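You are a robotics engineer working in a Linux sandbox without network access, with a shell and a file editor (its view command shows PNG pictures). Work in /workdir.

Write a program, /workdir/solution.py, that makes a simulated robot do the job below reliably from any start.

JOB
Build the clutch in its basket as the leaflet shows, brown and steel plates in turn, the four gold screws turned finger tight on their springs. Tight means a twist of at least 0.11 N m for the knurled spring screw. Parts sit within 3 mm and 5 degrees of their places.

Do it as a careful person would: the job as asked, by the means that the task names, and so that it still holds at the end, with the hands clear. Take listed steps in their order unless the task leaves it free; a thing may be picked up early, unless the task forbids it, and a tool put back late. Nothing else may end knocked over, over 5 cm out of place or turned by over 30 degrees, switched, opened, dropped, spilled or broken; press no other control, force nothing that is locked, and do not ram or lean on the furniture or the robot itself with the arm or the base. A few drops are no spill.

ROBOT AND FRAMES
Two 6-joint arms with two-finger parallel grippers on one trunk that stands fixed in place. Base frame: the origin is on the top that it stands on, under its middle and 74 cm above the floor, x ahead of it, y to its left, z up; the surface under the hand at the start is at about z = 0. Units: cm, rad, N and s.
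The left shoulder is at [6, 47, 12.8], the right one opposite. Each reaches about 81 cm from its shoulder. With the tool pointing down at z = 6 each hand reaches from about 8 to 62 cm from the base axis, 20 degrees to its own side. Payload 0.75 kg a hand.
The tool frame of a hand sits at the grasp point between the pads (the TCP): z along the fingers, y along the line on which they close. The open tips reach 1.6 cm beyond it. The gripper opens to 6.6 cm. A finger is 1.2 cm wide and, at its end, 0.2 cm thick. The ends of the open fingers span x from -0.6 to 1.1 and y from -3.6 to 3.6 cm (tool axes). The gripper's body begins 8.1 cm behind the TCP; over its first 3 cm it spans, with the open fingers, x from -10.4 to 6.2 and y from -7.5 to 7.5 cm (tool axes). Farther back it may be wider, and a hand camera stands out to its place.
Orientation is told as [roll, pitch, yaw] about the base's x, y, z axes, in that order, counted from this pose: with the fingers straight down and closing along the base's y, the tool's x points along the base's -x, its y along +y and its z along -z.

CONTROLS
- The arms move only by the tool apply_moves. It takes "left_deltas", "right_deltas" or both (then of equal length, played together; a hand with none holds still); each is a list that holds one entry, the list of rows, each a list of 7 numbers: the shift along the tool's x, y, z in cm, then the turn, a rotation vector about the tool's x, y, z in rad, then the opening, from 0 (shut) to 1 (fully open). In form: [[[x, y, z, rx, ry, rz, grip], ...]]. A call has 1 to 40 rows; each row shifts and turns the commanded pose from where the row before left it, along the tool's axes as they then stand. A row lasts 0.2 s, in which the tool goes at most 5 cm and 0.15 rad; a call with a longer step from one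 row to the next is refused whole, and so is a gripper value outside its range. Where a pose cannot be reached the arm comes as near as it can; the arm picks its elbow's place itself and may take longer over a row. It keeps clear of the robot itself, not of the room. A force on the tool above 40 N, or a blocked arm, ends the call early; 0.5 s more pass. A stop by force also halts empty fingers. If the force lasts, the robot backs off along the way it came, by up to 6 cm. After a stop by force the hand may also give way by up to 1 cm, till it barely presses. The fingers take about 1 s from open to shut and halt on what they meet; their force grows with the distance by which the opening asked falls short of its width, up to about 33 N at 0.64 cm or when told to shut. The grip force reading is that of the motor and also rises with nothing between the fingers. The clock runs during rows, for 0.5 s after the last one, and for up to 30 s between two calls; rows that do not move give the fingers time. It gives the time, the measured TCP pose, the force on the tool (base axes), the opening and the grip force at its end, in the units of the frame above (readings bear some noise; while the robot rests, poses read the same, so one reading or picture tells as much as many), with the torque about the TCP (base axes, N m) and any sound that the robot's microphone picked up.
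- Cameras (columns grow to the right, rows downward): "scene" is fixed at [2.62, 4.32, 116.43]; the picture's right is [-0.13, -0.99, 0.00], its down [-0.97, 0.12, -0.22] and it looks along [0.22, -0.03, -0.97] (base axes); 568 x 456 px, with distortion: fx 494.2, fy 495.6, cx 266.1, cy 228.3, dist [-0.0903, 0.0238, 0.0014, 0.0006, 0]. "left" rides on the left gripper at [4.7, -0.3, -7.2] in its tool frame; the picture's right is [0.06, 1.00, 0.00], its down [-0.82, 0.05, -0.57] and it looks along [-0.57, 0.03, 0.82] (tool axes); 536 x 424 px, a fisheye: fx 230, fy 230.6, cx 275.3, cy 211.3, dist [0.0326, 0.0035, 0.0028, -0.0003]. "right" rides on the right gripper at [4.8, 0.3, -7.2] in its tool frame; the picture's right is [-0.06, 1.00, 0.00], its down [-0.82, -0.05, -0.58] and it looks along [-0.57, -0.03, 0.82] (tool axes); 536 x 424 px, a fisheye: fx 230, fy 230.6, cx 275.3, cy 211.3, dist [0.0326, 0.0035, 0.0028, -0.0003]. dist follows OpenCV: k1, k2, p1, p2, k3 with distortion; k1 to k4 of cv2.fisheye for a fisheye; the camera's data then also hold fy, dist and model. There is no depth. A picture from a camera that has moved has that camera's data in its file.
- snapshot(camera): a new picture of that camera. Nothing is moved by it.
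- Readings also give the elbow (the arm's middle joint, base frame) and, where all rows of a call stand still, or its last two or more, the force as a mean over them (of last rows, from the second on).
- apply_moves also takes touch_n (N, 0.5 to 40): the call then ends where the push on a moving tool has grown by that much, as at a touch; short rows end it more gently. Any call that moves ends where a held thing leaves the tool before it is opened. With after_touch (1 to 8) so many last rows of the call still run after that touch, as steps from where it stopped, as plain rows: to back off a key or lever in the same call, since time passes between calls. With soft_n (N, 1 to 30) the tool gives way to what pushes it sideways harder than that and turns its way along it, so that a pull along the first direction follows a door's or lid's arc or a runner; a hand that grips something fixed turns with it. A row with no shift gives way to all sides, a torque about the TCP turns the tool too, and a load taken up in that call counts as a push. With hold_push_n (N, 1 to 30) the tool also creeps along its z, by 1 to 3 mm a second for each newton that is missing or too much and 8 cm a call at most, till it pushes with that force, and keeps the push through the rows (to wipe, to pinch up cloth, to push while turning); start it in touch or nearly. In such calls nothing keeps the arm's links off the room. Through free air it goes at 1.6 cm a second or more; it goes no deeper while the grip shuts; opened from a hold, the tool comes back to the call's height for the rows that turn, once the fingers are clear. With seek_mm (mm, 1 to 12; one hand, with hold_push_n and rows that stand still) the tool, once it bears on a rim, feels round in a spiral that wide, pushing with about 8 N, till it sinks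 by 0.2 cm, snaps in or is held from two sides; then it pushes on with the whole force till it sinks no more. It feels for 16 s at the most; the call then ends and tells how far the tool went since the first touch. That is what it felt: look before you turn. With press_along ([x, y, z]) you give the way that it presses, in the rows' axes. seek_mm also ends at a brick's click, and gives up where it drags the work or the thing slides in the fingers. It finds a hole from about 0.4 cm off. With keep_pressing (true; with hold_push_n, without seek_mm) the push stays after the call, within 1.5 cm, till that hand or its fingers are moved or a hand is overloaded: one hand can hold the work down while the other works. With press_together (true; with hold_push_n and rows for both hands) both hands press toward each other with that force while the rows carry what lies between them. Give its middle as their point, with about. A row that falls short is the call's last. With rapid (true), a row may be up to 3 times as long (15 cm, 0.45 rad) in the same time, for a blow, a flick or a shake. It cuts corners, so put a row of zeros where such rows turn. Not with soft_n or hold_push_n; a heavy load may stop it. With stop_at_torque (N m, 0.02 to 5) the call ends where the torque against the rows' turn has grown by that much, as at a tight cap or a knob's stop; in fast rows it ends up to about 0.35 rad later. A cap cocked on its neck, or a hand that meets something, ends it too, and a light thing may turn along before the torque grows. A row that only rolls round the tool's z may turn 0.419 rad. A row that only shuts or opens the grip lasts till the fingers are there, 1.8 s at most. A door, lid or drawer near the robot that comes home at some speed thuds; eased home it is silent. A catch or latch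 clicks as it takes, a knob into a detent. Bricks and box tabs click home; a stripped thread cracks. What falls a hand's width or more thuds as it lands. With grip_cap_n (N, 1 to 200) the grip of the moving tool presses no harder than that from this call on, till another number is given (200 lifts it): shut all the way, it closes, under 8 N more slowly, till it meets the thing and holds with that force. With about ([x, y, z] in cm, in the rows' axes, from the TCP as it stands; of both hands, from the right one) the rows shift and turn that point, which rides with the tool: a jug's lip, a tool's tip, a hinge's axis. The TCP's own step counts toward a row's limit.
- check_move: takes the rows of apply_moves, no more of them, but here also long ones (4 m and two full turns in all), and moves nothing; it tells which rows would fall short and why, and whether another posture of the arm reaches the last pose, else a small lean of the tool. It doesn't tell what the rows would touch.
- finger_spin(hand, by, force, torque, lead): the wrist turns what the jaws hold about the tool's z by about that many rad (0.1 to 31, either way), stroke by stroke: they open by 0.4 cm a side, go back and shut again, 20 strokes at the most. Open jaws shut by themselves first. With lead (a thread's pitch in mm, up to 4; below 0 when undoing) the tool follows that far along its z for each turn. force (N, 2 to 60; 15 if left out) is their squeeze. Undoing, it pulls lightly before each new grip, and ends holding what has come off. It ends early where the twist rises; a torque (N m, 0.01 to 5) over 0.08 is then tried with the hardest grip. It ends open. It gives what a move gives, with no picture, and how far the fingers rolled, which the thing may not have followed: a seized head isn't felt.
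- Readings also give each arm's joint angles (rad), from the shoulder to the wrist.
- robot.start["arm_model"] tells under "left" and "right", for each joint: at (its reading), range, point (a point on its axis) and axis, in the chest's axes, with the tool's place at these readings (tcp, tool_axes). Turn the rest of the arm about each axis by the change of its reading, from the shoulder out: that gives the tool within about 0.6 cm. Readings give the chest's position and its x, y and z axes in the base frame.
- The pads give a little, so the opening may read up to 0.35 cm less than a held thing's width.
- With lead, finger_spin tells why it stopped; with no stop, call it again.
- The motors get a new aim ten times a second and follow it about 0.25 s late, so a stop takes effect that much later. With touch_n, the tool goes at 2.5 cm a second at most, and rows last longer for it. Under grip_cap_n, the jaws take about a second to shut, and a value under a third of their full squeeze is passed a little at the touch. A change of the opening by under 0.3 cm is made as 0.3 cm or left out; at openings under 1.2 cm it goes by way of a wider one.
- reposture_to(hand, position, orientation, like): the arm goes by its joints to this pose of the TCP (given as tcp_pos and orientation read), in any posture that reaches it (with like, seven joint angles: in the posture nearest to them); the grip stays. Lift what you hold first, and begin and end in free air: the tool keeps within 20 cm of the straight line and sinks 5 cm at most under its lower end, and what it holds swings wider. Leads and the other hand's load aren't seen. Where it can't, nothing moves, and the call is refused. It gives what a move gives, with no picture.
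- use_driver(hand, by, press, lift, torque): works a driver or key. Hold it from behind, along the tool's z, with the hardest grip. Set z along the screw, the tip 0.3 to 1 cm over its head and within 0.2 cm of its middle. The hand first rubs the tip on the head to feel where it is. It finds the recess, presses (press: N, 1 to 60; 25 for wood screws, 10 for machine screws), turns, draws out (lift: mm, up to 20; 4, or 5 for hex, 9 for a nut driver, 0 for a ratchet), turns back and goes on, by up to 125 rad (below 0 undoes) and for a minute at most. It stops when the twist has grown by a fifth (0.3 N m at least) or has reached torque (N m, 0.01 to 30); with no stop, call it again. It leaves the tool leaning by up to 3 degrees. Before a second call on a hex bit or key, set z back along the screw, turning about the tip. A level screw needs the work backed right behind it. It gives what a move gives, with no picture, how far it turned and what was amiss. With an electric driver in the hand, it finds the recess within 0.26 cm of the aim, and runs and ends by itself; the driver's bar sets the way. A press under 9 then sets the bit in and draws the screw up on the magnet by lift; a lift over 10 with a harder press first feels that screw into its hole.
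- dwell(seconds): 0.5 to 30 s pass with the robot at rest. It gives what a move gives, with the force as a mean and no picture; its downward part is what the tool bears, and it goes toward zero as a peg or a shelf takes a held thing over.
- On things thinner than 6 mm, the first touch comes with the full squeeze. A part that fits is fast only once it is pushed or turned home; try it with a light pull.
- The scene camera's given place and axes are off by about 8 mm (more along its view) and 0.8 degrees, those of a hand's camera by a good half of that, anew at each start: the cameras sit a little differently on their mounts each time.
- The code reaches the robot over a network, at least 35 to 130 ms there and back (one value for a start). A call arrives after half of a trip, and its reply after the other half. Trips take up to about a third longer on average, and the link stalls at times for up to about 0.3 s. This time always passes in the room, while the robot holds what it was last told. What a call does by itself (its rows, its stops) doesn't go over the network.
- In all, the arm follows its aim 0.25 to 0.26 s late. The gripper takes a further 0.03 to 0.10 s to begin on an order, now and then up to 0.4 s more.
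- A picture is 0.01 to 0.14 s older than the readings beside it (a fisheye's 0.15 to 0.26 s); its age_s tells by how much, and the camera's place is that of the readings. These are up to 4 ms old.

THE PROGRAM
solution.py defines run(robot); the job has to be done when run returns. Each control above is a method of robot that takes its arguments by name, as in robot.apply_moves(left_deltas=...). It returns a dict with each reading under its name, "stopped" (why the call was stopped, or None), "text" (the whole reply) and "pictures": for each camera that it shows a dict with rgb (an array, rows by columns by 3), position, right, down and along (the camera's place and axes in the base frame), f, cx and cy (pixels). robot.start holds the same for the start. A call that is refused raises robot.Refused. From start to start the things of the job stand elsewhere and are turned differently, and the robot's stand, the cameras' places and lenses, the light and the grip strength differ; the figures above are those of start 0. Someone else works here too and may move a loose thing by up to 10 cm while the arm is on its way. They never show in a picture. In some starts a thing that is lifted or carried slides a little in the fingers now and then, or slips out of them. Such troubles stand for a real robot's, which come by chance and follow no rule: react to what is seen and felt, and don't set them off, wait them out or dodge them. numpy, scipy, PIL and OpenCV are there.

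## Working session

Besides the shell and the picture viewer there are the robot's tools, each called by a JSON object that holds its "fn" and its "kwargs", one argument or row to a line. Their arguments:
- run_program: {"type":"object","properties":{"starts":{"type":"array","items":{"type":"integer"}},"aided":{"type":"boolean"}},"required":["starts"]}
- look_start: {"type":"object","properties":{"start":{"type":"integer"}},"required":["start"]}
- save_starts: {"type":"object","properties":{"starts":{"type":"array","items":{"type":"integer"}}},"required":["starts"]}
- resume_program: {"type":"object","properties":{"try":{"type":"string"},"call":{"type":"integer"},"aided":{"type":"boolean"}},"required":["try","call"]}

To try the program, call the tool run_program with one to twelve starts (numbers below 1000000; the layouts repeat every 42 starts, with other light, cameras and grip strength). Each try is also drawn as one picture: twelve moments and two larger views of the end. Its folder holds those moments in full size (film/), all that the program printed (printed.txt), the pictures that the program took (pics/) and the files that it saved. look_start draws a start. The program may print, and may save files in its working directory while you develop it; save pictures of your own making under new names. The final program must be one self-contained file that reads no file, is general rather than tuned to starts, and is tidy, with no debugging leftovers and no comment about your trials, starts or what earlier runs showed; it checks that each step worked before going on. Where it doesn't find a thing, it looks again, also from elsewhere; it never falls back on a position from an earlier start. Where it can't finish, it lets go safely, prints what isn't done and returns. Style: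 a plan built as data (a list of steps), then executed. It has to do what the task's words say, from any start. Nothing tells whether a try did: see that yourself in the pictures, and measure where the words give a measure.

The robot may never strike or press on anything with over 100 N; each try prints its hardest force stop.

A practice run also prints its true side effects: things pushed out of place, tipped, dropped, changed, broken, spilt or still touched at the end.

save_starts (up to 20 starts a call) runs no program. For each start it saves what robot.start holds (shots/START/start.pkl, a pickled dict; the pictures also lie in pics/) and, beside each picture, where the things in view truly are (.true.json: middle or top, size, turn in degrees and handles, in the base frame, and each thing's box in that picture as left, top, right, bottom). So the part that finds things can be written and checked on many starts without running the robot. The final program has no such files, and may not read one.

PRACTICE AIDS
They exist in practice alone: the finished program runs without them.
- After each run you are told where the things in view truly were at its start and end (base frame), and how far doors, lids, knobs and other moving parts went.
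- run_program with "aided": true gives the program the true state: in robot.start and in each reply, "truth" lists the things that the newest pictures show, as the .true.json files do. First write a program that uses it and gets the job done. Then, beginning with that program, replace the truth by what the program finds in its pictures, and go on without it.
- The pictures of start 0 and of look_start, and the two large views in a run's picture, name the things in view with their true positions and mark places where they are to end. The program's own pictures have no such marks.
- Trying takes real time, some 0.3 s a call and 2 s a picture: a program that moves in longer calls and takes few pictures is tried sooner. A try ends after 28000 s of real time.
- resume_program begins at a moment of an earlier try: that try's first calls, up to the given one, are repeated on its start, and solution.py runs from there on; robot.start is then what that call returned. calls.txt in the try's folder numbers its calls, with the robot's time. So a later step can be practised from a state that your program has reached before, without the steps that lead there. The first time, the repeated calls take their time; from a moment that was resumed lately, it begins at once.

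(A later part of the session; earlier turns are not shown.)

```bash
cd /workdir; cat src/20_shapes.py src/21_hand.py src/22_parts.py src/25_clutch.py
```

```text
# ---------------------------------------------------------------- shapes

def flanks(eye, radius, low, high, count, centre=(0, 0)):
    """The two side lines of an upright cylinder's outline as seen from eye."""
    toward = eye[:2] - centre
    spread = np.arccos(min(0.999, radius / (np.linalg.norm(toward) + 1e-9)))
    right, left = (centre + radius * np.array([np.cos(a), np.sin(a)])
                   for a in np.arctan2(toward[1], toward[0]) + np.array([spread, -spread]))
    return line((*right, low), (*right, high), count) + line((*left, high), (*left, low), count)


def beyond(*overshoots):
    """Signed distance to a body, from how far a point lies past it along each of its axes."""
    return np.sqrt(sum(np.maximum(over, 0) ** 2 for over in overshoots)) + np.minimum(np.maximum.reduce(overshoots), 0)


@dataclass
class Tube:
    radius: float
    low: float
    high: float
    bore: float = 0.0
    centre: tuple = (0, 0)

    @property
    def size(self):
        return np.hypot(np.hypot(*self.centre) + self.radius, max(abs(self.low), abs(self.high)))

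    def distance(self, points):
        radius = np.hypot(points[..., 0] - self.centre[0], points[..., 1] - self.centre[1])
        across = np.maximum(radius - self.radius, self.bore - radius) if self.bore else radius - self.radius
        return beyond(across, np.maximum(points[..., 2] - self.high, self.low - points[..., 2]))

    def rim(self, eye, z, count):
        edges = arc(self.radius, z, count, centre=self.centre)
        return edges if eye[2] > z else edges.reversed()

    def edges(self, eye, count):
        """The rims and the side lines."""
        edges = self.rim(eye, self.high, count) + self.rim(eye, self.low, count)
        if np.hypot(*(eye[:2] - self.centre)) > 1.5 * self.radius and self.high - self.low > 0.5:
            edges += flanks(eye, self.radius, self.low, self.high, max(3, count // 4), self.centre)
        return edges


@dataclass
class Lugs(Tube):
    """Pieces of a tube, set evenly round its axis; half is half the width of one."""
    folds: int = 1
    phase: float = 0.0
    half: float = 0.5

    def distance(self, points):
        angle = wrapped(np.arctan2(points[..., 1], points[..., 0]) - self.phase, 2 * np.pi / self.folds)
        return np.maximum(super().distance(points), np.hypot(points[..., 0], points[..., 1]) * np.abs(angle) - self.half)


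@dataclass
class Block:
    centre: tuple
    half: tuple

    @property
    def size(self):
        return np.linalg.norm(np.abs(self.centre) + self.half)

    @property
    def high(self):
        return self.centre[2] + self.half[2]

    def distance(self, points):
        return beyond(*np.moveaxis(np.abs(points - self.centre) - self.half, -1, 0))

    def top(self, spacing):
        """The edges of the upper face."""
        corners = [np.add(self.centre, np.multiply(self.half, (x, y, 1))) for x, y in ((1, -1), (1, 1), (-1, 1), (-1, -1))]
        return joined([line(a, b, max(2, int(np.linalg.norm(b - a) / spacing)), min(0.3, 0.3 / np.linalg.norm(b - a)))
                       for a, b in zip(corners, corners[1:] + corners[:1])])


@dataclass
class Balls:
    centres: np.ndarray
    radii: np.ndarray

    def __add__(self, other):
        return Balls(np.vstack([self.centres, other.centres]), np.r_[self.radii, other.radii])

    @classmethod
    def at(cls, centres, radius=0.0):
        return cls(np.array(centres, float).reshape(-1, 3), np.full(np.size(centres) // 3, float(radius)))

    @property
    def size(self):
        return np.max(np.linalg.norm(self.centres, axis=1) + self.radii)

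    def moved(self, pose):
        return Balls(carry(pose, self.centres), self.radii)

    def distance(self, points):
        return (cdist(points.reshape(-1, 3), self.centres) - self.radii).min(1).reshape(points.shape[:-1])


class Shape:
    """A body made of solids, with the edges by which a picture shows its pose."""
    solids = ()

    def __init__(self, *solids):
        self.solids = solids or self.solids
        self.size = max(solid.size for solid in self.solids)

    def distance(self, points):
        return np.minimum.reduce([solid.distance(points) for solid in self.solids])

    def inside(self, points):
        return self.distance(points) < -0.03


@dataclass(eq=False)
class Thing:
    shape: Shape
    pose: np.ndarray

    @property
    def core(self):
        return carry(self.pose, self.shape.core)

    @property
    def rims(self):
        return carry(self.pose, self.shape.hull.centres)

    def distance(self, points):
        return self.shape.distance(carry(inverse(self.pose), points))


RAY_STEPS = np.r_[np.arange(0.15, 3, 0.09), np.arange(3, 16, 0.2), np.arange(16, 50, 0.8)]


def unhidden(eye, points, things):
    """Which points none of the things hides from eye."""
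    seen = np.ones(len(points), bool)
    for thing in things:
        local, start = carry(inverse(thing.pose), points), carry(inverse(thing.pose), eye)
        toward = unit(start - local)
        nearest = np.maximum(-(local * toward).sum(1), 0)
        doubtful = seen & (np.linalg.norm(local + toward * nearest[:, None], axis=1) < thing.shape.size)
        if doubtful.any():
            steps = RAY_STEPS[RAY_STEPS < min(nearest[doubtful].max() + thing.shape.size, np.linalg.norm(start - local, axis=1).min())]
            seen[doubtful] = ~thing.shape.inside(local[doubtful, None] + toward[doubtful, None] * steps[:, None]).any(1)
    return seen


def in_sight(view, points, things):
    return view.sees(points) & unhidden(view.eye, points, things)


def outline_of(shape, others=(), groups=slice(None)):
    def outline(view, pose):
        things = [Thing(shape, pose), *others]
        return [(edges.where(in_sight(view, carry(pose, edges.points), things)), judge)
                for edges, judge in shape.edges(carry(inverse(pose), view.eye))[groups]]
    return outline
# ---------------------------------------------------------------- the hand

FULL_OPENING = 6.6
TIP = np.array([0.32, 0.0, 1.61])
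TIP_NEAR, TIP_FAR = np.array([0.81, 0, 1.615]), np.array([-0.167, 0, 1.6])
FINGER_FAR, FINGER_NEAR = np.array([-2.39, 0.614, -4.47]), np.array([1.345, 1.349, -1.07])
TIP_BACK = TIP_NEAR + 0.182 * Y
PAD = TIP - 0.35 * Z
DOWN = np.diag([-1.0, 1.0, -1.0])
FINGER_SECTIONS = np.array([  # z, least x, most x, inner y, outer y
    (-8.1, -2.8, 2.8, 0.0, 2.4), (-6.0, -2.8, 2.8, 0.7, 2.4), (-4.5, -2.5, 2.5, 0.6, 2.3),
    (-1.07, -1.15, 1.4, 0.27, 1.35), (1.61, -0.17, 0.81, 0.0, 0.2)])
HAND_BODY = (Balls.at(lattice((-1.3, 1.3), np.linspace(-6.4, 6.4, 6), (-9.2, -10.9)), 1.7)
             + Balls.at(lattice((-9.2, -6.6, -4.0), (-1.4, 1.4), (-11.3, -13.4)), 1.9)
             + Balls.at([(5.0, 0, -8.2), (4.6, 0, -10.5)], 2.0) + Balls.at([(0, 0, -14), (0, 0, -17), (0, 0, -20)], 4.5))


def finger_points(heights, across):
    sections = np.transpose([np.interp(heights, FINGER_SECTIONS[:, 0], column) for column in FINGER_SECTIONS.T])
    return np.vstack([lattice(np.linspace(far, near, across), (inner, outer), [z]).reshape(-1, 3) for z, far, near, inner, outer in sections])


FINE_FINGER = finger_points((1.61, 1.25, 0.85, 0.4, -0.1, -0.6, -1.07, -1.8, -2.6, -3.5, -4.5, -5.5, -6.5, -7.5), 4)
ROUGH_FINGER = finger_points((1.61, 0.3, -1.07, -2.8, -4.5, -6.5), 2)


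def fingers(opening, points=FINE_FINGER):
    one = points + opening / 2 * Y
    return Balls.at(np.vstack([one, one * [1, -1, 1]]))


def hand_axes(azimuth, slant=0.0):
    """The camera looks toward azimuth; with slant the fingers point that way too."""
    return rot(azimuth * Z) @ rot(-slant * Y) @ DOWN


def finger_edges(opening):
    edges = line(TIP_FAR, TIP_NEAR, 5, 0.2) + line(FINGER_FAR, TIP_FAR, 24, 0.06) + line(TIP_BACK, FINGER_NEAR, 12, 0.1)
    return edges.reversed().moved(shift(0, opening / 2, 0)).mirrored()


def mask_hand(view, tool, opening):
    """Mark where the picture shows neither the fingers nor the rim of the lens."""
    root = TIP_FAR + 1.5 * (FINGER_FAR - TIP_FAR)
    knuckle = TIP_BACK + 1.8 * (FINGER_NEAR - TIP_BACK)
    corners = np.array([root, TIP_FAR, TIP_NEAR, TIP_BACK, knuckle, knuckle + [1.5, 0.5, 0], knuckle + [1.5, 40, 0], root + 40 * Y, root])
    border = np.vstack([np.linspace(a, b, 24) for a, b in zip(corners, corners[1:])]) + opening / 2 * Y
    clear = np.zeros(view.clear.shape, np.uint8)
    cv2.circle(clear, tuple(int(c) for c in view.middle), int(1.16 * view.focal[0]), 1, -1)
    clear[int(view.project(carry(tool, FINGER_FAR))[1]):] = 0
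    for side in (1, -1):
        cv2.fillPoly(clear, [np.rint(view.project(carry(tool, border * [1, side, 1]))).astype(np.int32)], 0)
    view.clear = cv2.erode(clear, cv2.getStructuringElement(cv2.MORPH_ELLIPSE, (7, 7)), borderValue=0).astype(np.float32)


def camera_mount(picture, reading, opening):
    """The camera's pose in the tool frame, from where the fingers lie in its picture."""
    axes = squared_up(np.array([picture["right"], picture["down"], picture["along"]], float).T)
    view = View(picture, inverse(reading) @ frame(axes, picture["position"]))
    edges = finger_edges(opening)
    out = edge_normals(view, edges)[2]
    shade = np.log(view.rgb.mean(2) + 10)
    best, best_score = None, -np.inf
    steps = np.arange(-1.69, 1.7, 0.13)
    for z in steps:
        shifts = lattice(steps, steps, [z]).reshape(-1, 3)
        pixels = view.project(edges.points + shifts[:, None])
        score = np.clip(view.sample(shade, pixels + 2 * out) - view.sample(shade, pixels - 2 * out), -0.3, 0.5).mean(1)
        if score.max() > best_score:
            best, best_score = shifts[score.argmax()], score.max()
    fit = fit_edges([view], lambda *_: [(edges, darker_inside)], shift(*best), [0.5] * 3 + [0.006] * 3, (4, 2, 1.5, 1.5), np.eye(4))
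    return inverse(fit.pose) @ view.pose
# ---------------------------------------------------------------- the parts (z is up as they are built in)

POSTS = 1.905 * np.array([[1, 1], [-1, 1], [-1, -1], [1, -1]])


@dataclass(eq=False)
class Grip:
    """A way to hold a part: the tool's pose in the part's frame."""
    pose: np.ndarray
    width: float
    cost: float
    upper: bool = True
    on_table: bool = False


def both_ways(*slants):
    return (0.0, *slants, *np.negative(slants))


class Part(Shape):
    """A loose part. Its first solid has its main colour; stances are the leans at which it stays put."""
    stances = (0.0,)
    squeeze = 200

    def __init__(self):
        super().__init__()
        self.symmetries = [yawed(2 * np.pi * k / (self.folds or 24)) for k in range(self.folds or 24)]
        self.hull = Balls.at(np.vstack([arc(solid.radius, z, 8 + 2 * int(solid.radius)).points
                                        for solid in self.solids for z in (solid.low, solid.high)]))
        self.grips = list(self.list_grips())

    def lowest(self, pose):
        """The height of its lowest point."""
        return pose[2, 3] + min(z * pose[2, 2] - solid.radius * np.sin(lean(pose)) for solid in self.solids for z in (solid.low, solid.high))


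class Plate(Part):
    grain, margin, border, unlike, least_score = 0.3, 0.7, 1.5, 0.2, 0.5
    axes = np.array([Z] + [rot(turn * Z) @ rot(tilt * X) @ Z for tilt, count in ((0.11, 6), (0.22, 12), (0.36, 14))
                           for turn in np.arange(count) * 2 * np.pi / count])

    def footprint(self, points):
        return self.solids[0].distance(points + self.core)


class Ring(Plate):
    """It is pinched across its band, at one of its holds: angle, inner and outer radius, cost."""
    INNER, OUTER = 4.33, 5.5

    def list_grips(self):
        for angle, inner, outer, cost in self.holds:
            for side in (-np.pi / 2, np.pi / 2):
                def pinch(slant, tips):
                    return yawed(angle) @ frame(hand_axes(side, slant), ((inner + outer) / 2, 0, tips)) @ frame(at=-TIP)

                for slant in (*both_ways(0.15, 0.3), 0.45, 0.6):
                    yield Grip(pinch(slant, -0.15), outer - inner, cost + 2 * abs(slant))
                for slant in both_ways(0.1):
                    yield Grip(pinch(slant, 0.5 * abs(slant)), outer - inner, cost + 4 + 20 * abs(slant), on_table=True)


class BrownPlate(Ring):
    name, folds, core, colours = "brown plate", 8, 0.15 * Z, (brown, grey)
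    solids = Tube(Ring.OUTER, 0, 0.3, Ring.INNER), Lugs(6.3, 0.04, 0.26, 5.5, folds=8, half=0.59)
    holds = (0, Ring.INNER, 6.3, 0), (np.pi / 8, Ring.INNER, Ring.OUTER, 1)
    band = arc(5.52, 0.3, 5, 0.25).around(8, np.pi / 8) + arc(Ring.INNER, 0.3, 48).reversed()
    tabs = (line((6.3, -0.59, 0.26), (6.3, 0.59, 0.26), 4) + line((6.3, 0.59, 0.26), (5.5, 0.59, 0.26), 3, 0.25).mirrored()).around(8)

    def edges(self, eye):
        return [(self.band, None), (self.tabs, None)]


class SteelPlate(Ring):
    name, folds, core, colours = "steel plate", 6, 0.1 * Z, (grey, grey)
    solids = Tube(Ring.OUTER, 0, 0.2, Ring.INNER), Lugs(4.4, 0, 0.2, 3.95, folds=6, phase=np.pi / 6, half=0.5)
    holds = (*((angle, Ring.INNER, Ring.OUTER, abs(angle)) for angle in both_ways(np.pi / 12)), (np.pi / 6, 3.95, Ring.OUTER, 1))
    band = arc(Ring.OUTER, 0.2, 56) + arc(Ring.INNER, 0.2, 6, 0.36).around(6).reversed()
    teeth = (line((3.95, 0.5, 0.2), (3.95, -0.5, 0.2), 4) + line((4.33, 0.5, 0.2), (3.95, 0.5, 0.2), 2, 0.35).mirrored()).around(6, np.pi / 6)

    def edges(self, eye):
        return [(self.band, None), (self.teeth, None)]


class PressurePlate(Plate):
    name, folds, core, colours = "pressure plate", 4, 0.6 * Z, (grey, grey)
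    solids = disc, boss = Tube(5.5, 0, 0.8), Tube(1.29, 0.8, 2.6)
    holes = arc(0.61, 0.8, 14, centre=POSTS[0]).around(4) + arc(0.67, 2.6, 14)

    def edges(self, eye):
        return [(self.disc.edges(eye, 48), None), (self.boss.edges(eye, 20), None), (self.holes, darker_inside)]

    def list_grips(self):
        for azimuth in np.arange(6) * np.pi / 12:
            for slant in (*both_ways(0.12, 0.3), 0.45, 0.6, 0.75):
                yield Grip(frame(hand_axes(azimuth, slant), 1.8 * Z) @ frame(at=-PAD), 2 * self.boss.radius, 1.5 * abs(slant - 0.1))


class SmallPart(Part):
    """It is round and has two holds, an upper and a lower one: the solid and the height of the pads."""
    folds, grain, margin, border, unlike, least_score = 0, 0.17, 0.35, 1.5, 0.5, 0.3
    axes = np.array([rot(turn * Z) @ rot(tilt * X) @ Z for tilt in np.linspace(0, np.pi, 11)
                     for turn in np.linspace(0, 2 * np.pi, max(1, round(18 * np.sin(tilt))), endpoint=False)])

    def footprint(self, points):
        return np.linalg.norm(points, axis=-1) - 0.85

    def list_grips(self):
        for (solid, height), way in zip(self.holds, (1, -1)):
            wider = [other for other in self.solids if other.radius > solid.radius]
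            for slant in both_ways(0.12, 0.3, 0.45, 0.6, 0.75, 0.9, 1.1, 1.33, 1.57):
                for z in np.arange(height, solid.high + 0.2 if way > 0 else solid.low - 0.2, 0.05 * way):
                    pose = frame(hand_axes(0, slant + np.pi * (way < 0)), z * Z) @ frame(at=-PAD)
                    if all(other.distance(fingers(2 * solid.radius).moved(pose).centres).min() > 0.2 for other in wider):
                        yield Grip(pose, 2 * solid.radius, abs(slant - 0.1) + 3 * abs(z - height), way > 0)
                        break


class Lifter(SmallPart):
    name, core, colours, stances = "lifter", 1.9 * Z, (grey, grey, grey), (0.0, 1.88)
    solids = pin, flange, stem = Tube(0.58, 1.65, 3.3), Tube(1.1, 1.43, 1.65), Tube(0.37, 0, 1.43)
    holds = (pin, 2.75), (stem, 0.7)

    def edges(self, eye):
        return [(self.stem.edges(eye, 12) + self.flange.edges(eye, 32) + self.pin.edges(eye, 20), None)]


class Spring(SmallPart):
    name, core, colours, stances, squeeze = "spring", 1.2 * Z, (green,), (0.0, np.pi / 2), 15
    solids = coil, = Tube(0.88, 0.05, 2.33, 0.66),
    holds = (coil, 1.75), (coil, 0.45)
    axes = SmallPart.axes[SmallPart.axes[:, 2] > -0.01]

    def __init__(self):
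        super().__init__()
        self.symmetries += [turn @ frame(DOWN, 2 * self.core) for turn in self.symmetries]

    def edges(self, eye):
        return [(Tube(0.855, 0.11, 2.24).edges(eye, 28), None)]


class Screw(SmallPart):
    name, core, colours, stances = "screw", 0.6 * Z, (gold, gold, grey), (np.pi, 1.69)
    solids = head, flange, shank = Tube(0.81, 0.15, 1.35), Tube(0.95, 0, 0.15), Tube(0.29, -1.1, 0)
    holds = (head, 0.75), (shank, -0.6)

    def edges(self, eye):
        return [(self.head.edges(eye, 28) + self.flange.edges(eye, 28), None), (self.shank.edges(eye, 16), None)]


BROWN, STEEL, PRESSURE_PLATE, LIFTER, SPRING, SCREW = BrownPlate(), SteelPlate(), PressurePlate(), Lifter(), Spring(), Screw()
# ---------------------------------------------------------------- the clutch and what stands round it

POST_TOP, POST_RADIUS = 9.05, 0.56
BASE_HALF, BASE_TOP, BASKET_TOP, HUB_TOP, HUB_FLANGE, SHAFT_TOP = 8.48, 1.2, 6.8, 6.3, 4.7, 5.67


class Clutch(Shape):
    """The empty basket and hub on their blue base; the origin is on the table under the middle."""
    CELL, HALF = 0.05, 9.0
    solids = (
        Block((0, 0, BASE_TOP / 2), (BASE_HALF, BASE_HALF, BASE_TOP / 2)), Lugs(10.95, 0, 1.75, 9.9, folds=4, phase=np.pi / 4),
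        Tube(7.1, 0, 2.6), Tube(6.07, 0, 4.2), Tube(5.38, 0, HUB_FLANGE), Tube(1.3, 0, 5.27), Tube(0.88, 0, SHAFT_TOP),
        Lugs(6.07, 0, BASKET_TOP, 5.6, folds=8, phase=np.pi / 8, half=1.55),
        Tube(3.73, 0, HUB_TOP, 3.34), Lugs(4.06, 0, HUB_TOP, 3.4, folds=6, half=1.34),
        *(Tube(POST_RADIUS, 0, POST_TOP, centre=post) for post in POSTS))
    base = line((BASE_HALF, -BASE_HALF, BASE_TOP), (BASE_HALF, BASE_HALF, BASE_TOP), 24, 0.03).around(4)
    holes = arc(0.285, POST_TOP, 12, centre=POSTS[0]).around(4)
    details = joined([
        arc(0.604, 1.36, 10, centre=(7.38, 7.38)).around(4),
        arc(0.55, 8.96, 14, centre=POSTS[0]).around(4),
        line((6.011, 0.985, BASKET_TOP), (5.624, 2.329, BASKET_TOP), 4).mirrored().around(8),
        arc(3.34, HUB_TOP, 40),
        arc(3.73, HUB_TOP, 3, 0.12).around(6, np.pi / 6),
        line((4.058, 0, HUB_TOP), (3.846, 1.334, HUB_TOP), 3, 0.2).mirrored().around(6),
        arc(5.38, HUB_FLANGE, 40),
        arc(0.883, SHAFT_TOP, 14),
        line((1.39, 0, 5.27), (0.695, 1.204, 5.27), 3, 0.2).around(6)])
    bare_metal = (arc(3.55, HUB_TOP, 40) + arc(5.85, BASKET_TOP, 3, 0.14).around(8, np.pi / 8) + arc(4.8, HUB_FLANGE, 40)).points

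    def __init__(self):
        super().__init__()
        ticks = np.arange(-self.HALF, self.HALF + self.CELL / 2, self.CELL)
        tops = [solid.high * (solid.distance(lattice(ticks, ticks, [solid.high - 0.1])[:, :, 0]) < 0) for solid in self.solids]
        self.relief = ndimage.grey_erosion(np.max(tops, 0), size=3)

    def inside(self, points):
        cells = np.clip(np.rint((points[..., :2] + self.HALF) / self.CELL).astype(int), 0, len(self.relief) - 1)
        return points[..., 2] < self.relief[cells[..., 0], cells[..., 1]] - 0.02

    def edges(self, eye):
        sides = joined([flanks(eye, POST_RADIUS, 6.0, 8.6, 5, centre) for centre in POSTS])
        return [(self.base, blue_inside), (self.holes, darker_inside), (self.details + sides, None)]


class Rest(Shape):
    """Two wooden rails on a board, on which a plate is laid out."""
    rails = [Block((x, 0, 0.65), (0.39, 6.42, 0.65)) for x in (-2.72, 2.72)]
    solids = (*rails, Block((0, 0, 0.15), (3.3, 6.42, 0.15)), Tube(0.6, 0, 0.85))
    colours, border, turns, reaches, most = (light_wood,), 1.0, np.arange(36) * np.pi / 36, (4, 3, 2), 5

    def footprint(self, points):
        return np.minimum(*(rail.distance(points + rail.centre[2] * Z) for rail in self.rails))

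    def edges(self, eye):
        return [(joined([rail.top(0.6) for rail in self.rails]), None)]


class Rack(Shape):
    """A wooden bar with five holes."""
    solids = bar, foot = Block((0, 0, 1.1), (1.425, 10.59, 1.1)), Block((0, 0, 0.4), (1.425, 12.43, 0.4))
    holes = joined([arc(0.35, 2.2, 6, centre=(0, 4.534 * k)) for k in range(-2, 3)])
    colours, border, turns, reaches, most = (light_wood,), 1.2, Rest.turns, (6, 3, 2), 1

    def footprint(self, points):
        return self.bar.distance(points + Z)

    def edges(self, eye):
        return [(self.bar.top(0.6), None), (self.holes, darker_inside)]


class Leaflet(Shape):
    """It leans back on its stand; the origin is in the middle of its lower edge."""
    HALF, BACK, TOP = 21.0, 14.7, 26.3
    solids = (Block((9.65, 0, TOP / 2), (9.65, HALF, TOP / 2)),)
    outline = line((0, HALF, 0.35), (0, -HALF, 0.35), 40, 0.02) + line((0, -HALF, 0.2), (BACK, -HALF, TOP), 24, 0.03).mirrored()
    colours, border, turns, reaches, most = (grey,), 2.5, np.arange(-1.2, 1.21, 0.06), (25, 15, 8, 4, 3), 1

    def footprint(self, points):
        return np.where(points[..., 0] < 2.5, self.distance(points + 0.3 * Z), np.inf)

    def distance(self, points):
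        return np.maximum(super().distance(points), points @ unit(np.array([-self.TOP, 0, self.BACK])))

    def edges(self, eye):
        return [(self.outline, grey_inside)]


CLUTCH, REST, RACK, LEAFLET = Clutch(), Rest(), Rack(), Leaflet()
MAST, ARM_FOOT = Shape(Tube(4.5, 0, 120)), Shape(Tube(10.2, 0, 2.5), Tube(7.5, 0, 16))
OFF_LIMITS = Shape(Block((130, 0, 0), (50, 200, 200)), *(Block((0, y, 0), (200, 50, 200)) for y in (-123, 123)))
```

```bash
cd /workdir; cat src/30_arm.py src/40_calibration.py src/45_finding.py
```

```text
# ---------------------------------------------------------------- the arms

JOINTS = [0, 1, 3, 4, 5, 6]
LEVERS = np.array([50, 50, 45, 20, 22, 11])
SMOOTH_JOINTS = [1, 3, 4, 5]


def angle_about(axis, a, b):
    return np.arctan2(axis @ cross(a, b), a @ b - (a @ axis) * (b @ axis))


class Linkage:
    """An arm's ideal geometry: waist, shoulder, elbow and a ball wrist."""

    def __init__(self, model, chest):
        self.rest = np.array(model["at"])[JOINTS]
        self.limits = np.array(model["range"])[JOINTS]
        self.points = carry(chest, np.array(model["point"])[JOINTS])
        self.axes = unit(np.array(model["axis"])[JOINTS]) @ chest[:3, :3].T
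        self.rest_tool = chest @ frame(squared_up(np.array(model["tool_axes"], float).T), model["tcp"])

    def links(self, angles):
        moved = [np.eye(4)]
        for point, axis, angle in zip(self.points, self.axes, angles - self.rest):
            turn = rot(axis * angle)
            moved.append(moved[-1] @ frame(turn, point - turn @ point))
        return moved[1:]

    def tool(self, angles):
        return self.links(angles)[-1] @ self.rest_tool

    def forearm(self, angles):
        return carry(self.links(angles)[2], np.linspace(self.points[2], self.points[4], 6))

    def stretch(self, angles):
        """The wrist's level distance from the shoulder."""
        return np.hypot(*(self.forearm(angles)[-1] - self.points[1])[:2])

    def solve(self, pose):
        """Joint angles for a tool pose, elbow up and wrist bent down; None beyond the reach."""
        waist, lift, bend, twist, pitch, roll = self.axes
        shoulder, elbow, wrist = self.points[[1, 2, 4]]
        motion = pose @ inverse(self.rest_tool)
        goal, upper, fore = carry(motion, wrist) - shoulder, elbow - shoulder, wrist - elbow
        cosine = (goal @ goal - upper @ upper - fore @ fore) / (2 * np.sqrt((upper @ upper) * (fore @ fore)))
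        if abs(cosine) > 1:
            return None
        first = angle_about(waist, wrist - shoulder, goal)
        third = np.arccos(cosine) - angle_about(bend, upper, fore)
        second = angle_about(lift, upper + rot(bend * third) @ fore, rot(-waist * first) @ goal)
        left = (rot(waist * first) @ rot(lift * second) @ rot(bend * third)).T @ motion[:3, :3]
        fifth = np.arccos(np.clip(-twist @ left @ roll, -1, 1)) - np.arccos(-twist @ roll)
        fifth *= np.sign(angle_about(pitch, -twist, roll))
        fourth = angle_about(twist, rot(pitch * fifth) @ roll, left @ roll)
        sixth = angle_about(roll, pitch, (rot(twist * fourth) @ rot(pitch * fifth)).T @ left @ pitch)
        return wrapped(self.rest + np.array([first, second, third, fourth, fifth, sixth]))


class Arm:
    """One arm: where its hand truly is, and how to bring it somewhere in spite of the joints' friction."""
    ERROR_SIZES = np.r_[0.03, 0.012, 0.012, 0.06, 0.05, 0.06, 2.0, 2.0, 0.3, 0.008, 0.008, 0.008, 0.06, 0.06, 0.08, 0.004, 0.004, 0.004]

    def __init__(self, robot, side):
        self.robot, self.side = robot, side
        start = robot.start
        chest = frame(squared_up(np.array(start["chest axes"], float).T), start["chest position"])
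        self.linkage = Linkage(start["arm_model"][side], chest)
        self.set_errors(np.zeros(18))
        self.note(start)
        self.aim = self.angles.copy()
        self.sag = np.zeros(6)
        self.friction = np.array([0.003, 0.010, 0.010, 0.003, 0.003, 0.004])
        self.felt_at = self.linkage.stretch(self.angles)
        self.grip = 1.0
        self.white = np.ones(3)
        self.load = self.held = None
        self.mount = camera_mount(start["pictures"][side], self.linkage.tool(self.angles), self.opening)

    def set_errors(self, errors):
        """Offsets of the joints' readings, of the arm's foot and of the fingers."""
        self.errors = errors
        foot = frame(at=self.linkage.points[0])
        self.foot = foot @ nudge(errors[6:12]) @ inverse(foot)
        self.hand = nudge(errors[12:])

    def reading(self, name):
        return np.array(self.reply[f"{self.side}_{name}"], float)

    def note(self, reply):
        """Take in a reply; the tool's pose tells the joint angles more finely than their own readings."""
        self.reply = reply
        coarse = self.reading("joint angles")[JOINTS]
        fine = self.linkage.solve(frame(Rotation.from_euler("xyz", self.reading("orientation")).as_matrix() @ DOWN, self.reading("tcp_pos")))
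        self.angles = fine if fine is not None and np.abs(fine - coarse).max() < 0.03 else coarse
        self.opening = float(self.reading("grip_width"))

    def tool_at(self, angles):
        return self.foot @ self.linkage.tool(angles + self.errors[:6]) @ self.hand

    @property
    def tool(self):
        return self.tool_at(self.angles)

    @property
    def shoulder(self):
        return carry(self.foot, self.linkage.points[1])

    def bearing(self, point):
        return np.arctan2(*(point[:2] - self.shoulder[:2])[::-1])

    def range_to(self, point):
        return np.hypot(*(point[:2] - self.shoulder[:2]))

    def hull(self, angles):
        """Forearm, hand and load as balls."""
        hand = fingers(max(self.opening, self.grip * FULL_OPENING), ROUGH_FINGER) + HAND_BODY
        if self.load:
            hand += self.load.shape.hull.moved(self.held)
        return hand.moved(self.tool_at(angles)) + Balls.at(self.linkage.forearm(angles), 4.5).moved(self.foot)

    def solve(self, pose):
        """The joints' readings at a true tool pose, or None where the arm cannot work well."""
        angles = self.linkage.solve(inverse(self.foot) @ pose @ inverse(self.hand))
        if angles is None:
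            return None
        angles = wrapped(angles - self.errors[:6])
        low, high = self.linkage.limits.T
        fits = np.all((angles > low + 0.06) & (angles < high - 0.06)) and angles[2] > 0.4 and angles[4] > 0.25
        return angles if fits else None

    def strain(self, pose):
        """How awkward a tool pose is for the arm; infinite where it is out of reach."""
        angles = self.solve(pose)
        if angles is None:
            return np.inf
        _, lift, bend, twist, pitch, roll = angles
        near_ends = [0.9 - bend, bend - 2.4, 0.7 - pitch, pitch - 1.95, abs(roll) - 2.6, abs(twist) - 2.5, -1.4 - lift]
        return 12 * np.sum(np.maximum(near_ends, 0) ** 2) + 0.25 * twist ** 2 + 0.04 * roll ** 2

    def view_from(self, picture):
        view = View(picture, self.tool @ self.mount, self.white)
        view.tool, view.angles = self.tool, self.angles
        mask_hand(view, view.tool, self.opening)
        return view

    def look(self):
        return self.view_from(self.robot.snapshot(camera=self.side)["pictures"][self.side])

    def look_pose(self, target, azimuth, slant, distance, aside=0.0):
        """The tool pose that has a point in the free part of the picture."""
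        axes = hand_axes(azimuth, slant)
        return frame(axes, target - axes @ (self.mount[:3, 3] + distance * unit(np.array([-0.12, aside, 1]))))

    def send(self, rows, **options):
        self.note(self.robot.apply_moves(**{self.side + "_deltas": [[[*map(float, row), self.grip] for row in rows]]}, **options))
        return self.reply["stopped"]

    def play(self, aims, pause=2):
        """Command a series of joint angles, one row each."""
        poses = [self.linkage.tool(angles) for angles in (self.aim, *aims)]
        rows = [difference(a, b) for a, b in zip(poses, poses[1:])] + [np.zeros(6)] * pause
        for first in range(0, len(rows), 40):
            stopped = self.send(rows[first:first + 40])
            if stopped:
                self.aim = self.angles.copy()
                raise Stopped(f"the {self.side} arm was stopped: {stopped}")
        self.aim = np.array(aims[-1])

    def follow(self, path, pace=4.0):
        """Go through joint postures, leading each joint by its friction; pace is in cm a row."""
        friction = self.friction * [1, (self.linkage.stretch(path[-1]) + 3) / (self.felt_at + 3), 1, 1, 1, 1]
        first, began, aims, last, lead = self.angles, self.angles, [], self.angles, np.zeros(6)
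        for angles in path:
            lead = friction * np.sign(angles - last) * (np.abs(angles - last) > 0.0006)
            before, after = aims[-1] if aims else self.aim, angles + self.sag + lead
            taken_up = last + self.sag + lead
            if np.abs(taken_up - before).max() > 0.004 and np.abs(after - taken_up).max() > 0.02:
                aims += self.spaced(before, taken_up, 4.0)
            aims += self.spaced(aims[-1] if aims else self.aim, after, pace)
            began, last = last, angles
        self.play(aims)
        lag = self.aim - self.angles
        moved = (self.angles - began) * np.sign(lead) > 0.002
        gain = np.where(np.abs(last - first) > 0.08, 1.0, 0.5)
        self.sag = np.where(moved, self.sag + gain * (lag - lead - self.sag), np.clip(self.sag, lag - friction, lag + friction))
        if np.abs(self.sag).max() > 0.09:
            self.aim, self.sag = self.angles.copy(), np.zeros(6)
            raise Stopped(f"the {self.side} arm fell short of its aim")

    def spaced(self, a, b, pace):
        rough = [self.linkage.tool(a + (b - a) * share) for share in np.linspace(0, 1, 7)]
        steps = np.array([difference(p, q) for p, q in zip(rough, rough[1:])])
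        longest = max(np.linalg.norm(steps[:, :3], axis=1).max() / pace, np.linalg.norm(steps[:, 3:], axis=1).max() / min(0.13, 0.06 * pace))
        count = max(1, int(np.ceil(6 * longest)))
        return [a + (b - a) * (k + 1) / count for k in range(count)]

    def line_to(self, pose):
        """Postures along the straight way to a pose, or None where a part of it is out of reach."""
        start = self.tool
        step = difference(start, pose)
        count = int(np.ceil(max(np.linalg.norm(step[:3]) / 1.5, np.linalg.norm(step[3:]) / 0.12, 1e-3)))
        path = [self.solve(blend(start, pose, (k + 1) / count)) for k in range(count)]
        if any(angles is None for angles in path) or np.abs(np.diff([self.angles, *path], axis=0)).max() > 0.8:
            return None
        return path

    def creep_to(self, pose, point):
        """A short way by shoulder and wrist alone, which is truer; None where it would tilt the tool too much."""
        def misses(angles):
            tool = self.tool_at(angles)
            return np.r_[carry(tool, point) - carry(pose, point), 5 * difference(pose, tool)[5]]

        angles = self.angles.copy()
        for _ in range(3):
            miss = misses(angles)
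            slopes = np.stack([(misses(angles + step) - miss) / 1e-5 for step in 1e-5 * np.eye(6)[SMOOTH_JOINTS]], 1)
            angles[SMOOTH_JOINTS] -= np.linalg.solve(slopes.T @ slopes + np.eye(4), slopes.T @ miss)
        tilt = np.linalg.norm(difference(pose, self.tool_at(angles))[3:])
        return [angles] if tilt < 0.028 and np.linalg.norm(misses(angles)) < 0.02 else None

    def miss(self, pose, point):
        """How far a point of the tool is from its place in a pose; height counts half."""
        off = (carry(self.tool, point) - carry(pose, point)) * [1, 1, 0.5]
        return np.linalg.norm(off) + 5 * max(0.0, np.linalg.norm(difference(pose, self.tool)[3:]) - 0.032)

    def move(self, pose, within=0.3, tries=3, pace=2.0, point=TIP):
        """Go straight to a pose and correct until the readings show it; tells whether they do."""
        for attempt in range(tries):
            miss = self.miss(pose, point)
            if miss <= within:
                return True
            path = (miss < 1.0 and self.creep_to(pose, point)) or self.line_to(pose)
            if path is None:
                raise Trouble(f"the {self.side} arm cannot reach a pose")
            self.follow(path, pace if attempt == 0 else 0.5)
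        return self.miss(pose, point) <= within

    def set_opening(self, width, **options):
        self.grip = float(np.clip(width / FULL_OPENING, 0, 1))
        self.send([np.zeros(6)], **options)

    def feel_friction(self):
        """Rock all joints to and fro: their lag tells the friction and the sag."""
        middle, lags = self.aim.copy(), []
        for side in (1, -1, 1, -1):
            goal = middle + 0.035 * side
            self.play([self.aim + (goal - self.aim) * share for share in (0.4, 0.7, 0.9, 1.0)])
            lags.append(self.aim - self.angles)
        forth, back = lags[2], (lags[1] + lags[3]) / 2
        self.friction = np.clip(0.85 * (forth - back) / 2, 0.0, 0.025)
        self.sag, self.felt_at = (forth + back) / 2, self.linkage.stretch(self.angles)
# ---------------------------------------------------------------- calibration on the clutch

def fit_clutch_roughly(view, guess):
    wide = [3, 3, 2, 0.08, 0.08, 0.15]
    on_base = fit_edges([view], outline_of(CLUTCH, groups=slice(1)), guess, wide, (36, 24, 14, 8, 4, 3)).pose
    fits = [fit_edges([view], outline_of(CLUTCH), pose, wide, (6, 4, 3, 2, 1.5)) for pose in (guess, on_base)]
    return max(fits, key=lambda fit: fit.support)


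def find_clutch(view):
    """Try the model on every patch of blue."""
    blue = (blueness(view.rgb) > 0.12) & (view.clear > 0) & (view.rgb.max(2) > 30)
    patches, count = ndimage.label(ndimage.binary_closing(ndimage.binary_opening(blue), iterations=4))
    fits = []
    for patch in np.argsort(-np.bincount(patches.ravel(), minlength=count + 1)[1:])[:4] + 1:
        places = view.at_height(np.argwhere(patches == patch)[:, ::-1], BASE_TOP)[:, :2]
        middle, _, degrees = cv2.minAreaRect(places.astype(np.float32))
        for turn in (0.0, wrapped(np.radians(degrees), np.pi / 2)):
            fits.append(fit_clutch_roughly(view, shift(*middle, 0) @ yawed(turn)))
    return [fit for fit in fits if fit.support > 0.6 and fit.count > 200 and lean(fit.pose) < 0.25]


def white_balance(views, clutch):
    """The gains that make the clutch's bare metal grey."""
    points = carry(clutch.pose, CLUTCH.bare_metal)
    colours = np.vstack([view.sample(view.rgb, view.project(points[in_sight(view, points, [clutch])])) for view in views])
    colours = colours[(colours.max(1) < 240) & (colours.min(1) > 40)]
    return np.median(colours[:, 1:2] / colours, 0)


@dataclass
class Sighting:
    """The clutch as one picture shows it, in the tool frame."""
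    angles: np.ndarray
    pose: np.ndarray
    weight: np.ndarray

    @classmethod
    def of(cls, view, fit):
        covariance = 4 * fit.covariance + np.diag(np.square([0.03] * 3 + [0.0015] * 3))
        return cls(view.angles, inverse(view.tool) @ fit.pose, np.linalg.inv(np.linalg.cholesky(covariance)))


def calibrate(arm, sightings, clutch, clutch_known):
    """Fit the arm's errors, and the clutch's place unless it is known, to the sightings."""
    sizes = arm.ERROR_SIZES if clutch_known else np.r_[arm.ERROR_SIZES[:6], 0.3, 0.3, arm.ERROR_SIZES[8:]]

    def placed(values):
        return clutch if clutch_known else shift(*values[18:20], 0) @ yawed(values[20])

    def misses(values):
        arm.set_errors(values[:18].copy())
        seen = [s.weight @ difference(s.pose, inverse(arm.tool_at(s.angles)) @ placed(values)) for s in sightings]
        return np.concatenate([*seen, values[:18] / sizes])

    first = arm.errors if clutch_known else np.r_[arm.errors, clutch[:2, 3], heading(clutch)]
    best = least_squares(misses, first, loss="soft_l1", f_scale=3.0, x_scale="jac", max_nfev=12).x
    return placed(best), np.sqrt(np.mean(misses(best)[:-18] ** 2))


def varied(postures, count):
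    """The first posture and others that differ most from each other, in a handy order."""
    scaled = np.array(postures) * [3, 2, 1.5, 1.5, 1.5, 0.6]
    chosen = [0]
    while len(chosen) < min(count, len(postures)):
        chosen.append(int(np.linalg.norm(scaled[:, None] - scaled[chosen], axis=2).min(1).argmax()))
    ordered = [chosen.pop(0)]
    while chosen:
        ordered.append(min(chosen, key=lambda k: np.abs(postures[k] - postures[ordered[-1]]).max()))
        chosen.remove(ordered[-1])
    return [postures[k] for k in ordered]
# ---------------------------------------------------------------- finding things in pictures

class Chart:
    """The pictures laid onto a level plane and averaged."""
    CELL = 0.2

    def __init__(self, views, low, high, z):
        self.points = lattice(np.arange(low[0], high[0], self.CELL), np.arange(low[1], high[1], self.CELL), [z])[:, :, 0]
        self.sheets = []
        for view in views:
            distance = np.linalg.norm(self.points - view.eye, axis=2)
            pixels = view.project(self.points).astype(np.float32)
            weight = view.sample(view.clear, pixels) * ramp((view.eye[2] - z) / distance, 0.3, 0.7) * (30 / distance) ** 3
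            self.sheets.append((view, pixels, weight.astype(np.float32)))
        self.cover = sum(weight for _, _, weight in self.sheets)

    def of(self, colour):
        return sum(weight * view.shows(colour, pixels) for view, pixels, weight in self.sheets) / (self.cover + 0.01)

    def matches(self, shape, turns, least):
        """Scores and level poses, the best first, at which the shape's footprint has its colour and the border round it has not."""
        cells = int((shape.size + shape.border) / self.CELL)
        ticks = self.CELL * np.arange(-cells, cells + 1)
        layer, scores = self.of(shape.colours[0]), []
        for turn in turns:
            gap = shape.footprint(lattice(ticks, ticks, [0])[:, :, 0] @ rot(turn * Z))
            inner, outer = gap < 0, (gap > 0.35 * shape.border) & (gap < shape.border)
            scores.append(cv2.filter2D(layer, -1, inner / inner.sum() - outer / outer.sum(), borderType=cv2.BORDER_REPLICATE))
        best = np.max(scores, 0)
        peaks = np.argwhere((best > least) & (best == ndimage.maximum_filter(best, int(min(shape.size, 6) / self.CELL) | 1)))
        return [(best[i, j], shift(*self.points[i, j]) @ yawed(turns[np.argmax([score[i, j] for score in scores])]))
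                for i, j in sorted(peaks, key=lambda peak: -best[tuple(peak)])]


def best_views(views, points, others, count):
    """The nearest views that show most of the points."""
    near = sorted(views, key=lambda view: np.linalg.norm(view.eye - points.mean(0)))
    near = [view for view in near if view.sees(points).mean() > 0.55][:2 * count]
    return [view for view in near if in_sight(view, points, others).mean() > 0.5][:count]


def find_fixtures(views, shape, chart, others):
    fits = []
    for _, guess in chart.matches(shape, shape.turns, 0.12)[:3 * shape.most]:
        pose = frame(guess[:3, :3], guess[:3, 3] * [1, 1, 0])
        chosen = best_views(views, carry(pose, shape.edges(Z)[0][0].points), [], 4)
        fits.append(fit_edges(chosen, outline_of(shape, others), pose, [1, 1, 0.1, 0.005, 0.005, 0.1], shape.reaches))
    found = []
    for fit in sorted(fits, key=lambda fit: -fit.support):
        if fit.support > 0.55 and fit.count > 60 and all(thing.distance(carry(fit.pose, Z)) > 3 for thing in found + others):
            found.append(Thing(shape, shift(*fit.pose[:2, 3], 0) @ yawed(heading(fit.pose))))
    return found[:shape.most]


class Shadows:
    """How well a part, turned in various ways about its core, covers its colours in the pictures."""

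    def __init__(self, views, part, core, turns):
        self.part, self.core, self.turns = part, core, np.array(turns)
        self.marks = [(view, *self.cast(view)) for view in views]

    def cast(self, view):
        """March a sheaf of rays up to the part; gives where each comes nearest, and its weight for each colour."""
        part = self.part
        reach = np.linalg.norm(part.hull.centres - part.core, axis=1).max() + part.margin
        ticks = np.arange(-reach, reach, part.grain)
        sheaf = lattice(ticks, ticks, [0]).reshape(-1, 3)
        sheaf = sheaf[np.linalg.norm(sheaf, axis=1) < reach] @ turn_onto(Z, unit(self.core - view.eye)).T
        rays = unit(sheaf + self.core - view.eye)
        points, rays = (sheaf - reach * rays) @ self.turns + part.core, rays @ self.turns
        closest, gap = points, np.full(points.shape[:2], np.inf)
        for _ in range(16):
            ahead = part.distance(points)
            closest, gap = np.where((ahead < gap)[..., None], points, closest), np.minimum(gap, ahead)
            points = points + rays * np.maximum(ahead, 0)[..., None]
        struck = np.argmin([solid.distance(closest) for solid in part.solids], 0)
        offsets = (closest - part.core) @ self.turns.transpose(0, 2, 1)
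        seen = view.sees(self.core + offsets)
        hits = {colour: seen & (gap < 0.03) & np.array([own is colour for own in part.colours])[struck] for colour in part.colours}
        border = seen & (gap > 0.08) & (gap < part.margin)
        area = hits[part.colours[0]].sum(1, keepdims=True) + 3
        weights = {colour: 1.5 * hit / area for colour, hit in hits.items()}
        weights[part.colours[0]] = hits[part.colours[0]] / area - border / (border.sum(1, keepdims=True) + 3)
        used = np.argsort(gap >= part.margin, axis=1, kind="stable")[:, :(gap < part.margin).sum(1).max()]
        return np.take_along_axis(offsets, used[..., None], 1), {colour: np.take_along_axis(weight, used, 1) for colour, weight in weights.items()}

    def rate(self, shifts):
        """A score up to about 1 for each shift (rows) and turn (columns)."""
        scores = 0
        for view, offsets, weights in self.marks:
            slides = view.project(self.core + shifts) - view.project(self.core)
            pixels = view.project(self.core + offsets).astype(np.float32) + slides.astype(np.float32)[:, None, None]
            scores += sum(((view.shows(colour, pixels) - 0.3) * weight).sum(2) for colour, weight in weights.items())
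        lowest = [self.part.lowest(self.pose(turn)) for turn in self.turns] + shifts[:, 2:]
        return scores / len(self.marks) - 0.5 * np.maximum(-0.15 - lowest, 0)

    def pose(self, turn, moved=0.0):
        return frame(turn, self.core + moved - turn @ self.part.core)

    def best(self, step, across, upward, count=1):
        """The best poses and their scores within some steps, no two turned alike."""
        level = step * np.arange(-across, across + 1)
        shifts = lattice(level, level, step * np.arange(-upward, upward + 1)).reshape(-1, 3)
        scores = self.rate(shifts) - 0.01 * np.linalg.norm(shifts, axis=1, keepdims=True)
        chosen = []
        for k in np.argsort(-scores.max(0)):
            if len(chosen) < count and all(self.turns[k][:, 2] @ self.turns[j][:, 2] < np.cos(self.part.unlike) for j in chosen):
                chosen.append(k)
        return [(self.pose(self.turns[k], shifts[scores[:, k].argmax()]), scores[:, k].max()) for k in chosen]


def shadow_score(views, part, pose):
    return Shadows(views, part, carry(pose, part.core), [pose[:3, :3]]).rate(np.zeros((1, 3)))[0, 0]


def keyed(views, part, pose):
    """A plate's pose, turned about its axis until its tabs, teeth or holes meet the pictures."""
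    marks = [(view, *part.edges(carry(inverse(pose), view.eye))[-1]) for view in views]
    turns = [pose[:3, :3] @ rot(turn * Z) for turn in np.arange(0, 2 * np.pi / part.folds, 0.045)]
    shadows = Shadows(views, part, carry(pose, part.core), turns)
    edges = [np.mean([find_edges(view, edges.moved(shadows.pose(turn)), 2, judge)[2].mean() for view, edges, judge in marks]) for turn in turns]
    return shadows.pose(turns[np.argmax(edges + 2 * shadows.rate(np.zeros((1, 3)))[0])])


def agreed(views, part, pose, others):
    """Each picture is a little off by itself, so the place is the mean of what they show singly."""
    depth = 0.02 if part is SPRING else 0.5
    fits = [fit_edges([view], outline_of(part, others), pose, [0.4, 0.4, depth, 0.01, 0.01, 0.01], (3, 2, 1.5)) for view in views]
    weights = [np.linalg.inv(fit.covariance[:3, :3] + 0.12 ** 2 * np.eye(3)) for fit in fits]
    return pose @ frame(at=np.linalg.solve(sum(weights), sum(weight @ difference(pose, fit.pose)[:3] for weight, fit in zip(weights, fits))))


def locate(views, part, guess, others, doubt=1.5, finely=True):
    """The pose of a part whose core lies within doubt of the guess, turned in any way; and a score up to about 1."""
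    step = 1.5 * part.grain
    (pose, score), = Shadows(views, part, carry(guess, part.core), [guess[:3, :3]]).best(step, round(doubt / step), round(min(doubt, 1.5) / step))
    if score < 0.12:
        return pose, score
    turns = [turn_onto(guess[:3, 2], axis) @ guess[:3, :3] for axis in part.axes]
    results = []
    for pose, _ in Shadows(views, part, carry(pose, part.core), turns).best(part.grain, 1, 1, 4 if finely else 1):
        (pose, score), = Shadows(views, part, carry(pose, part.core), [pose[:3, :3]]).best(part.grain / 2, 3, 3)
        if finely or part.folds:
            sigma = [0.2, 0.2, 0.2, 0.12, 0.12, 0.05]
            if part.folds:
                pose = keyed(views, part, fit_edges(views, outline_of(part, others, slice(1)), pose, sigma, (5, 3, 2)).pose)
            fit = fit_edges(views, outline_of(part, others), pose, sigma, (4, 3, 2, 1.5))
            pose, score = fit.pose, (2 * shadow_score(views, part, fit.pose) + fit.support) / 3
        results.append((pose, score))
    pose, score = max(results, key=lambda result: result[1])
    return (agreed(views, part, pose, others) if finely else pose), score


def is_taken(thing, others):
    """Whether other things already fill the place of a thing."""
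    if isinstance(thing.shape, SmallPart):
        return any(other.distance(thing.core) < 0.35 or (other.shape is SPRING and np.linalg.norm(other.core - thing.core) < 1.2) for other in others)
    return any(np.mean(other.distance(thing.rims) < 0.15) > 0.4 for other in others)


def find_parts(views, part, charts, others, count, rejected=()):
    """Up to count such parts beside the other things, the surest first."""
    found, tried = [], list(rejected)
    for _, guess in sorted((match for chart in charts for match in chart.matches(part, [0.0], 0.14)), key=lambda match: -match[0]):
        thing = Thing(part, guess @ frame(at=-part.core))
        known = others + [earlier for earlier, _ in found]
        if is_taken(thing, known) or any(apart(guess, earlier) < 1.3 for earlier in tried):
            continue
        if len(tried) > len(rejected) + count + 6 or sum(score > 0.62 for _, score in found) >= count:
            break
        tried.append(guess)
        chosen = best_views(views, thing.rims, others, 4)
        if len(chosen) > 1:
            thing.pose, score = locate(chosen, part, thing.pose, others, finely=False)
            if score > part.least_score and not is_taken(thing, known):
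                found.append((thing, score))
    return [thing for thing, _ in sorted(found, key=lambda entry: -entry[1])[:count]]
```

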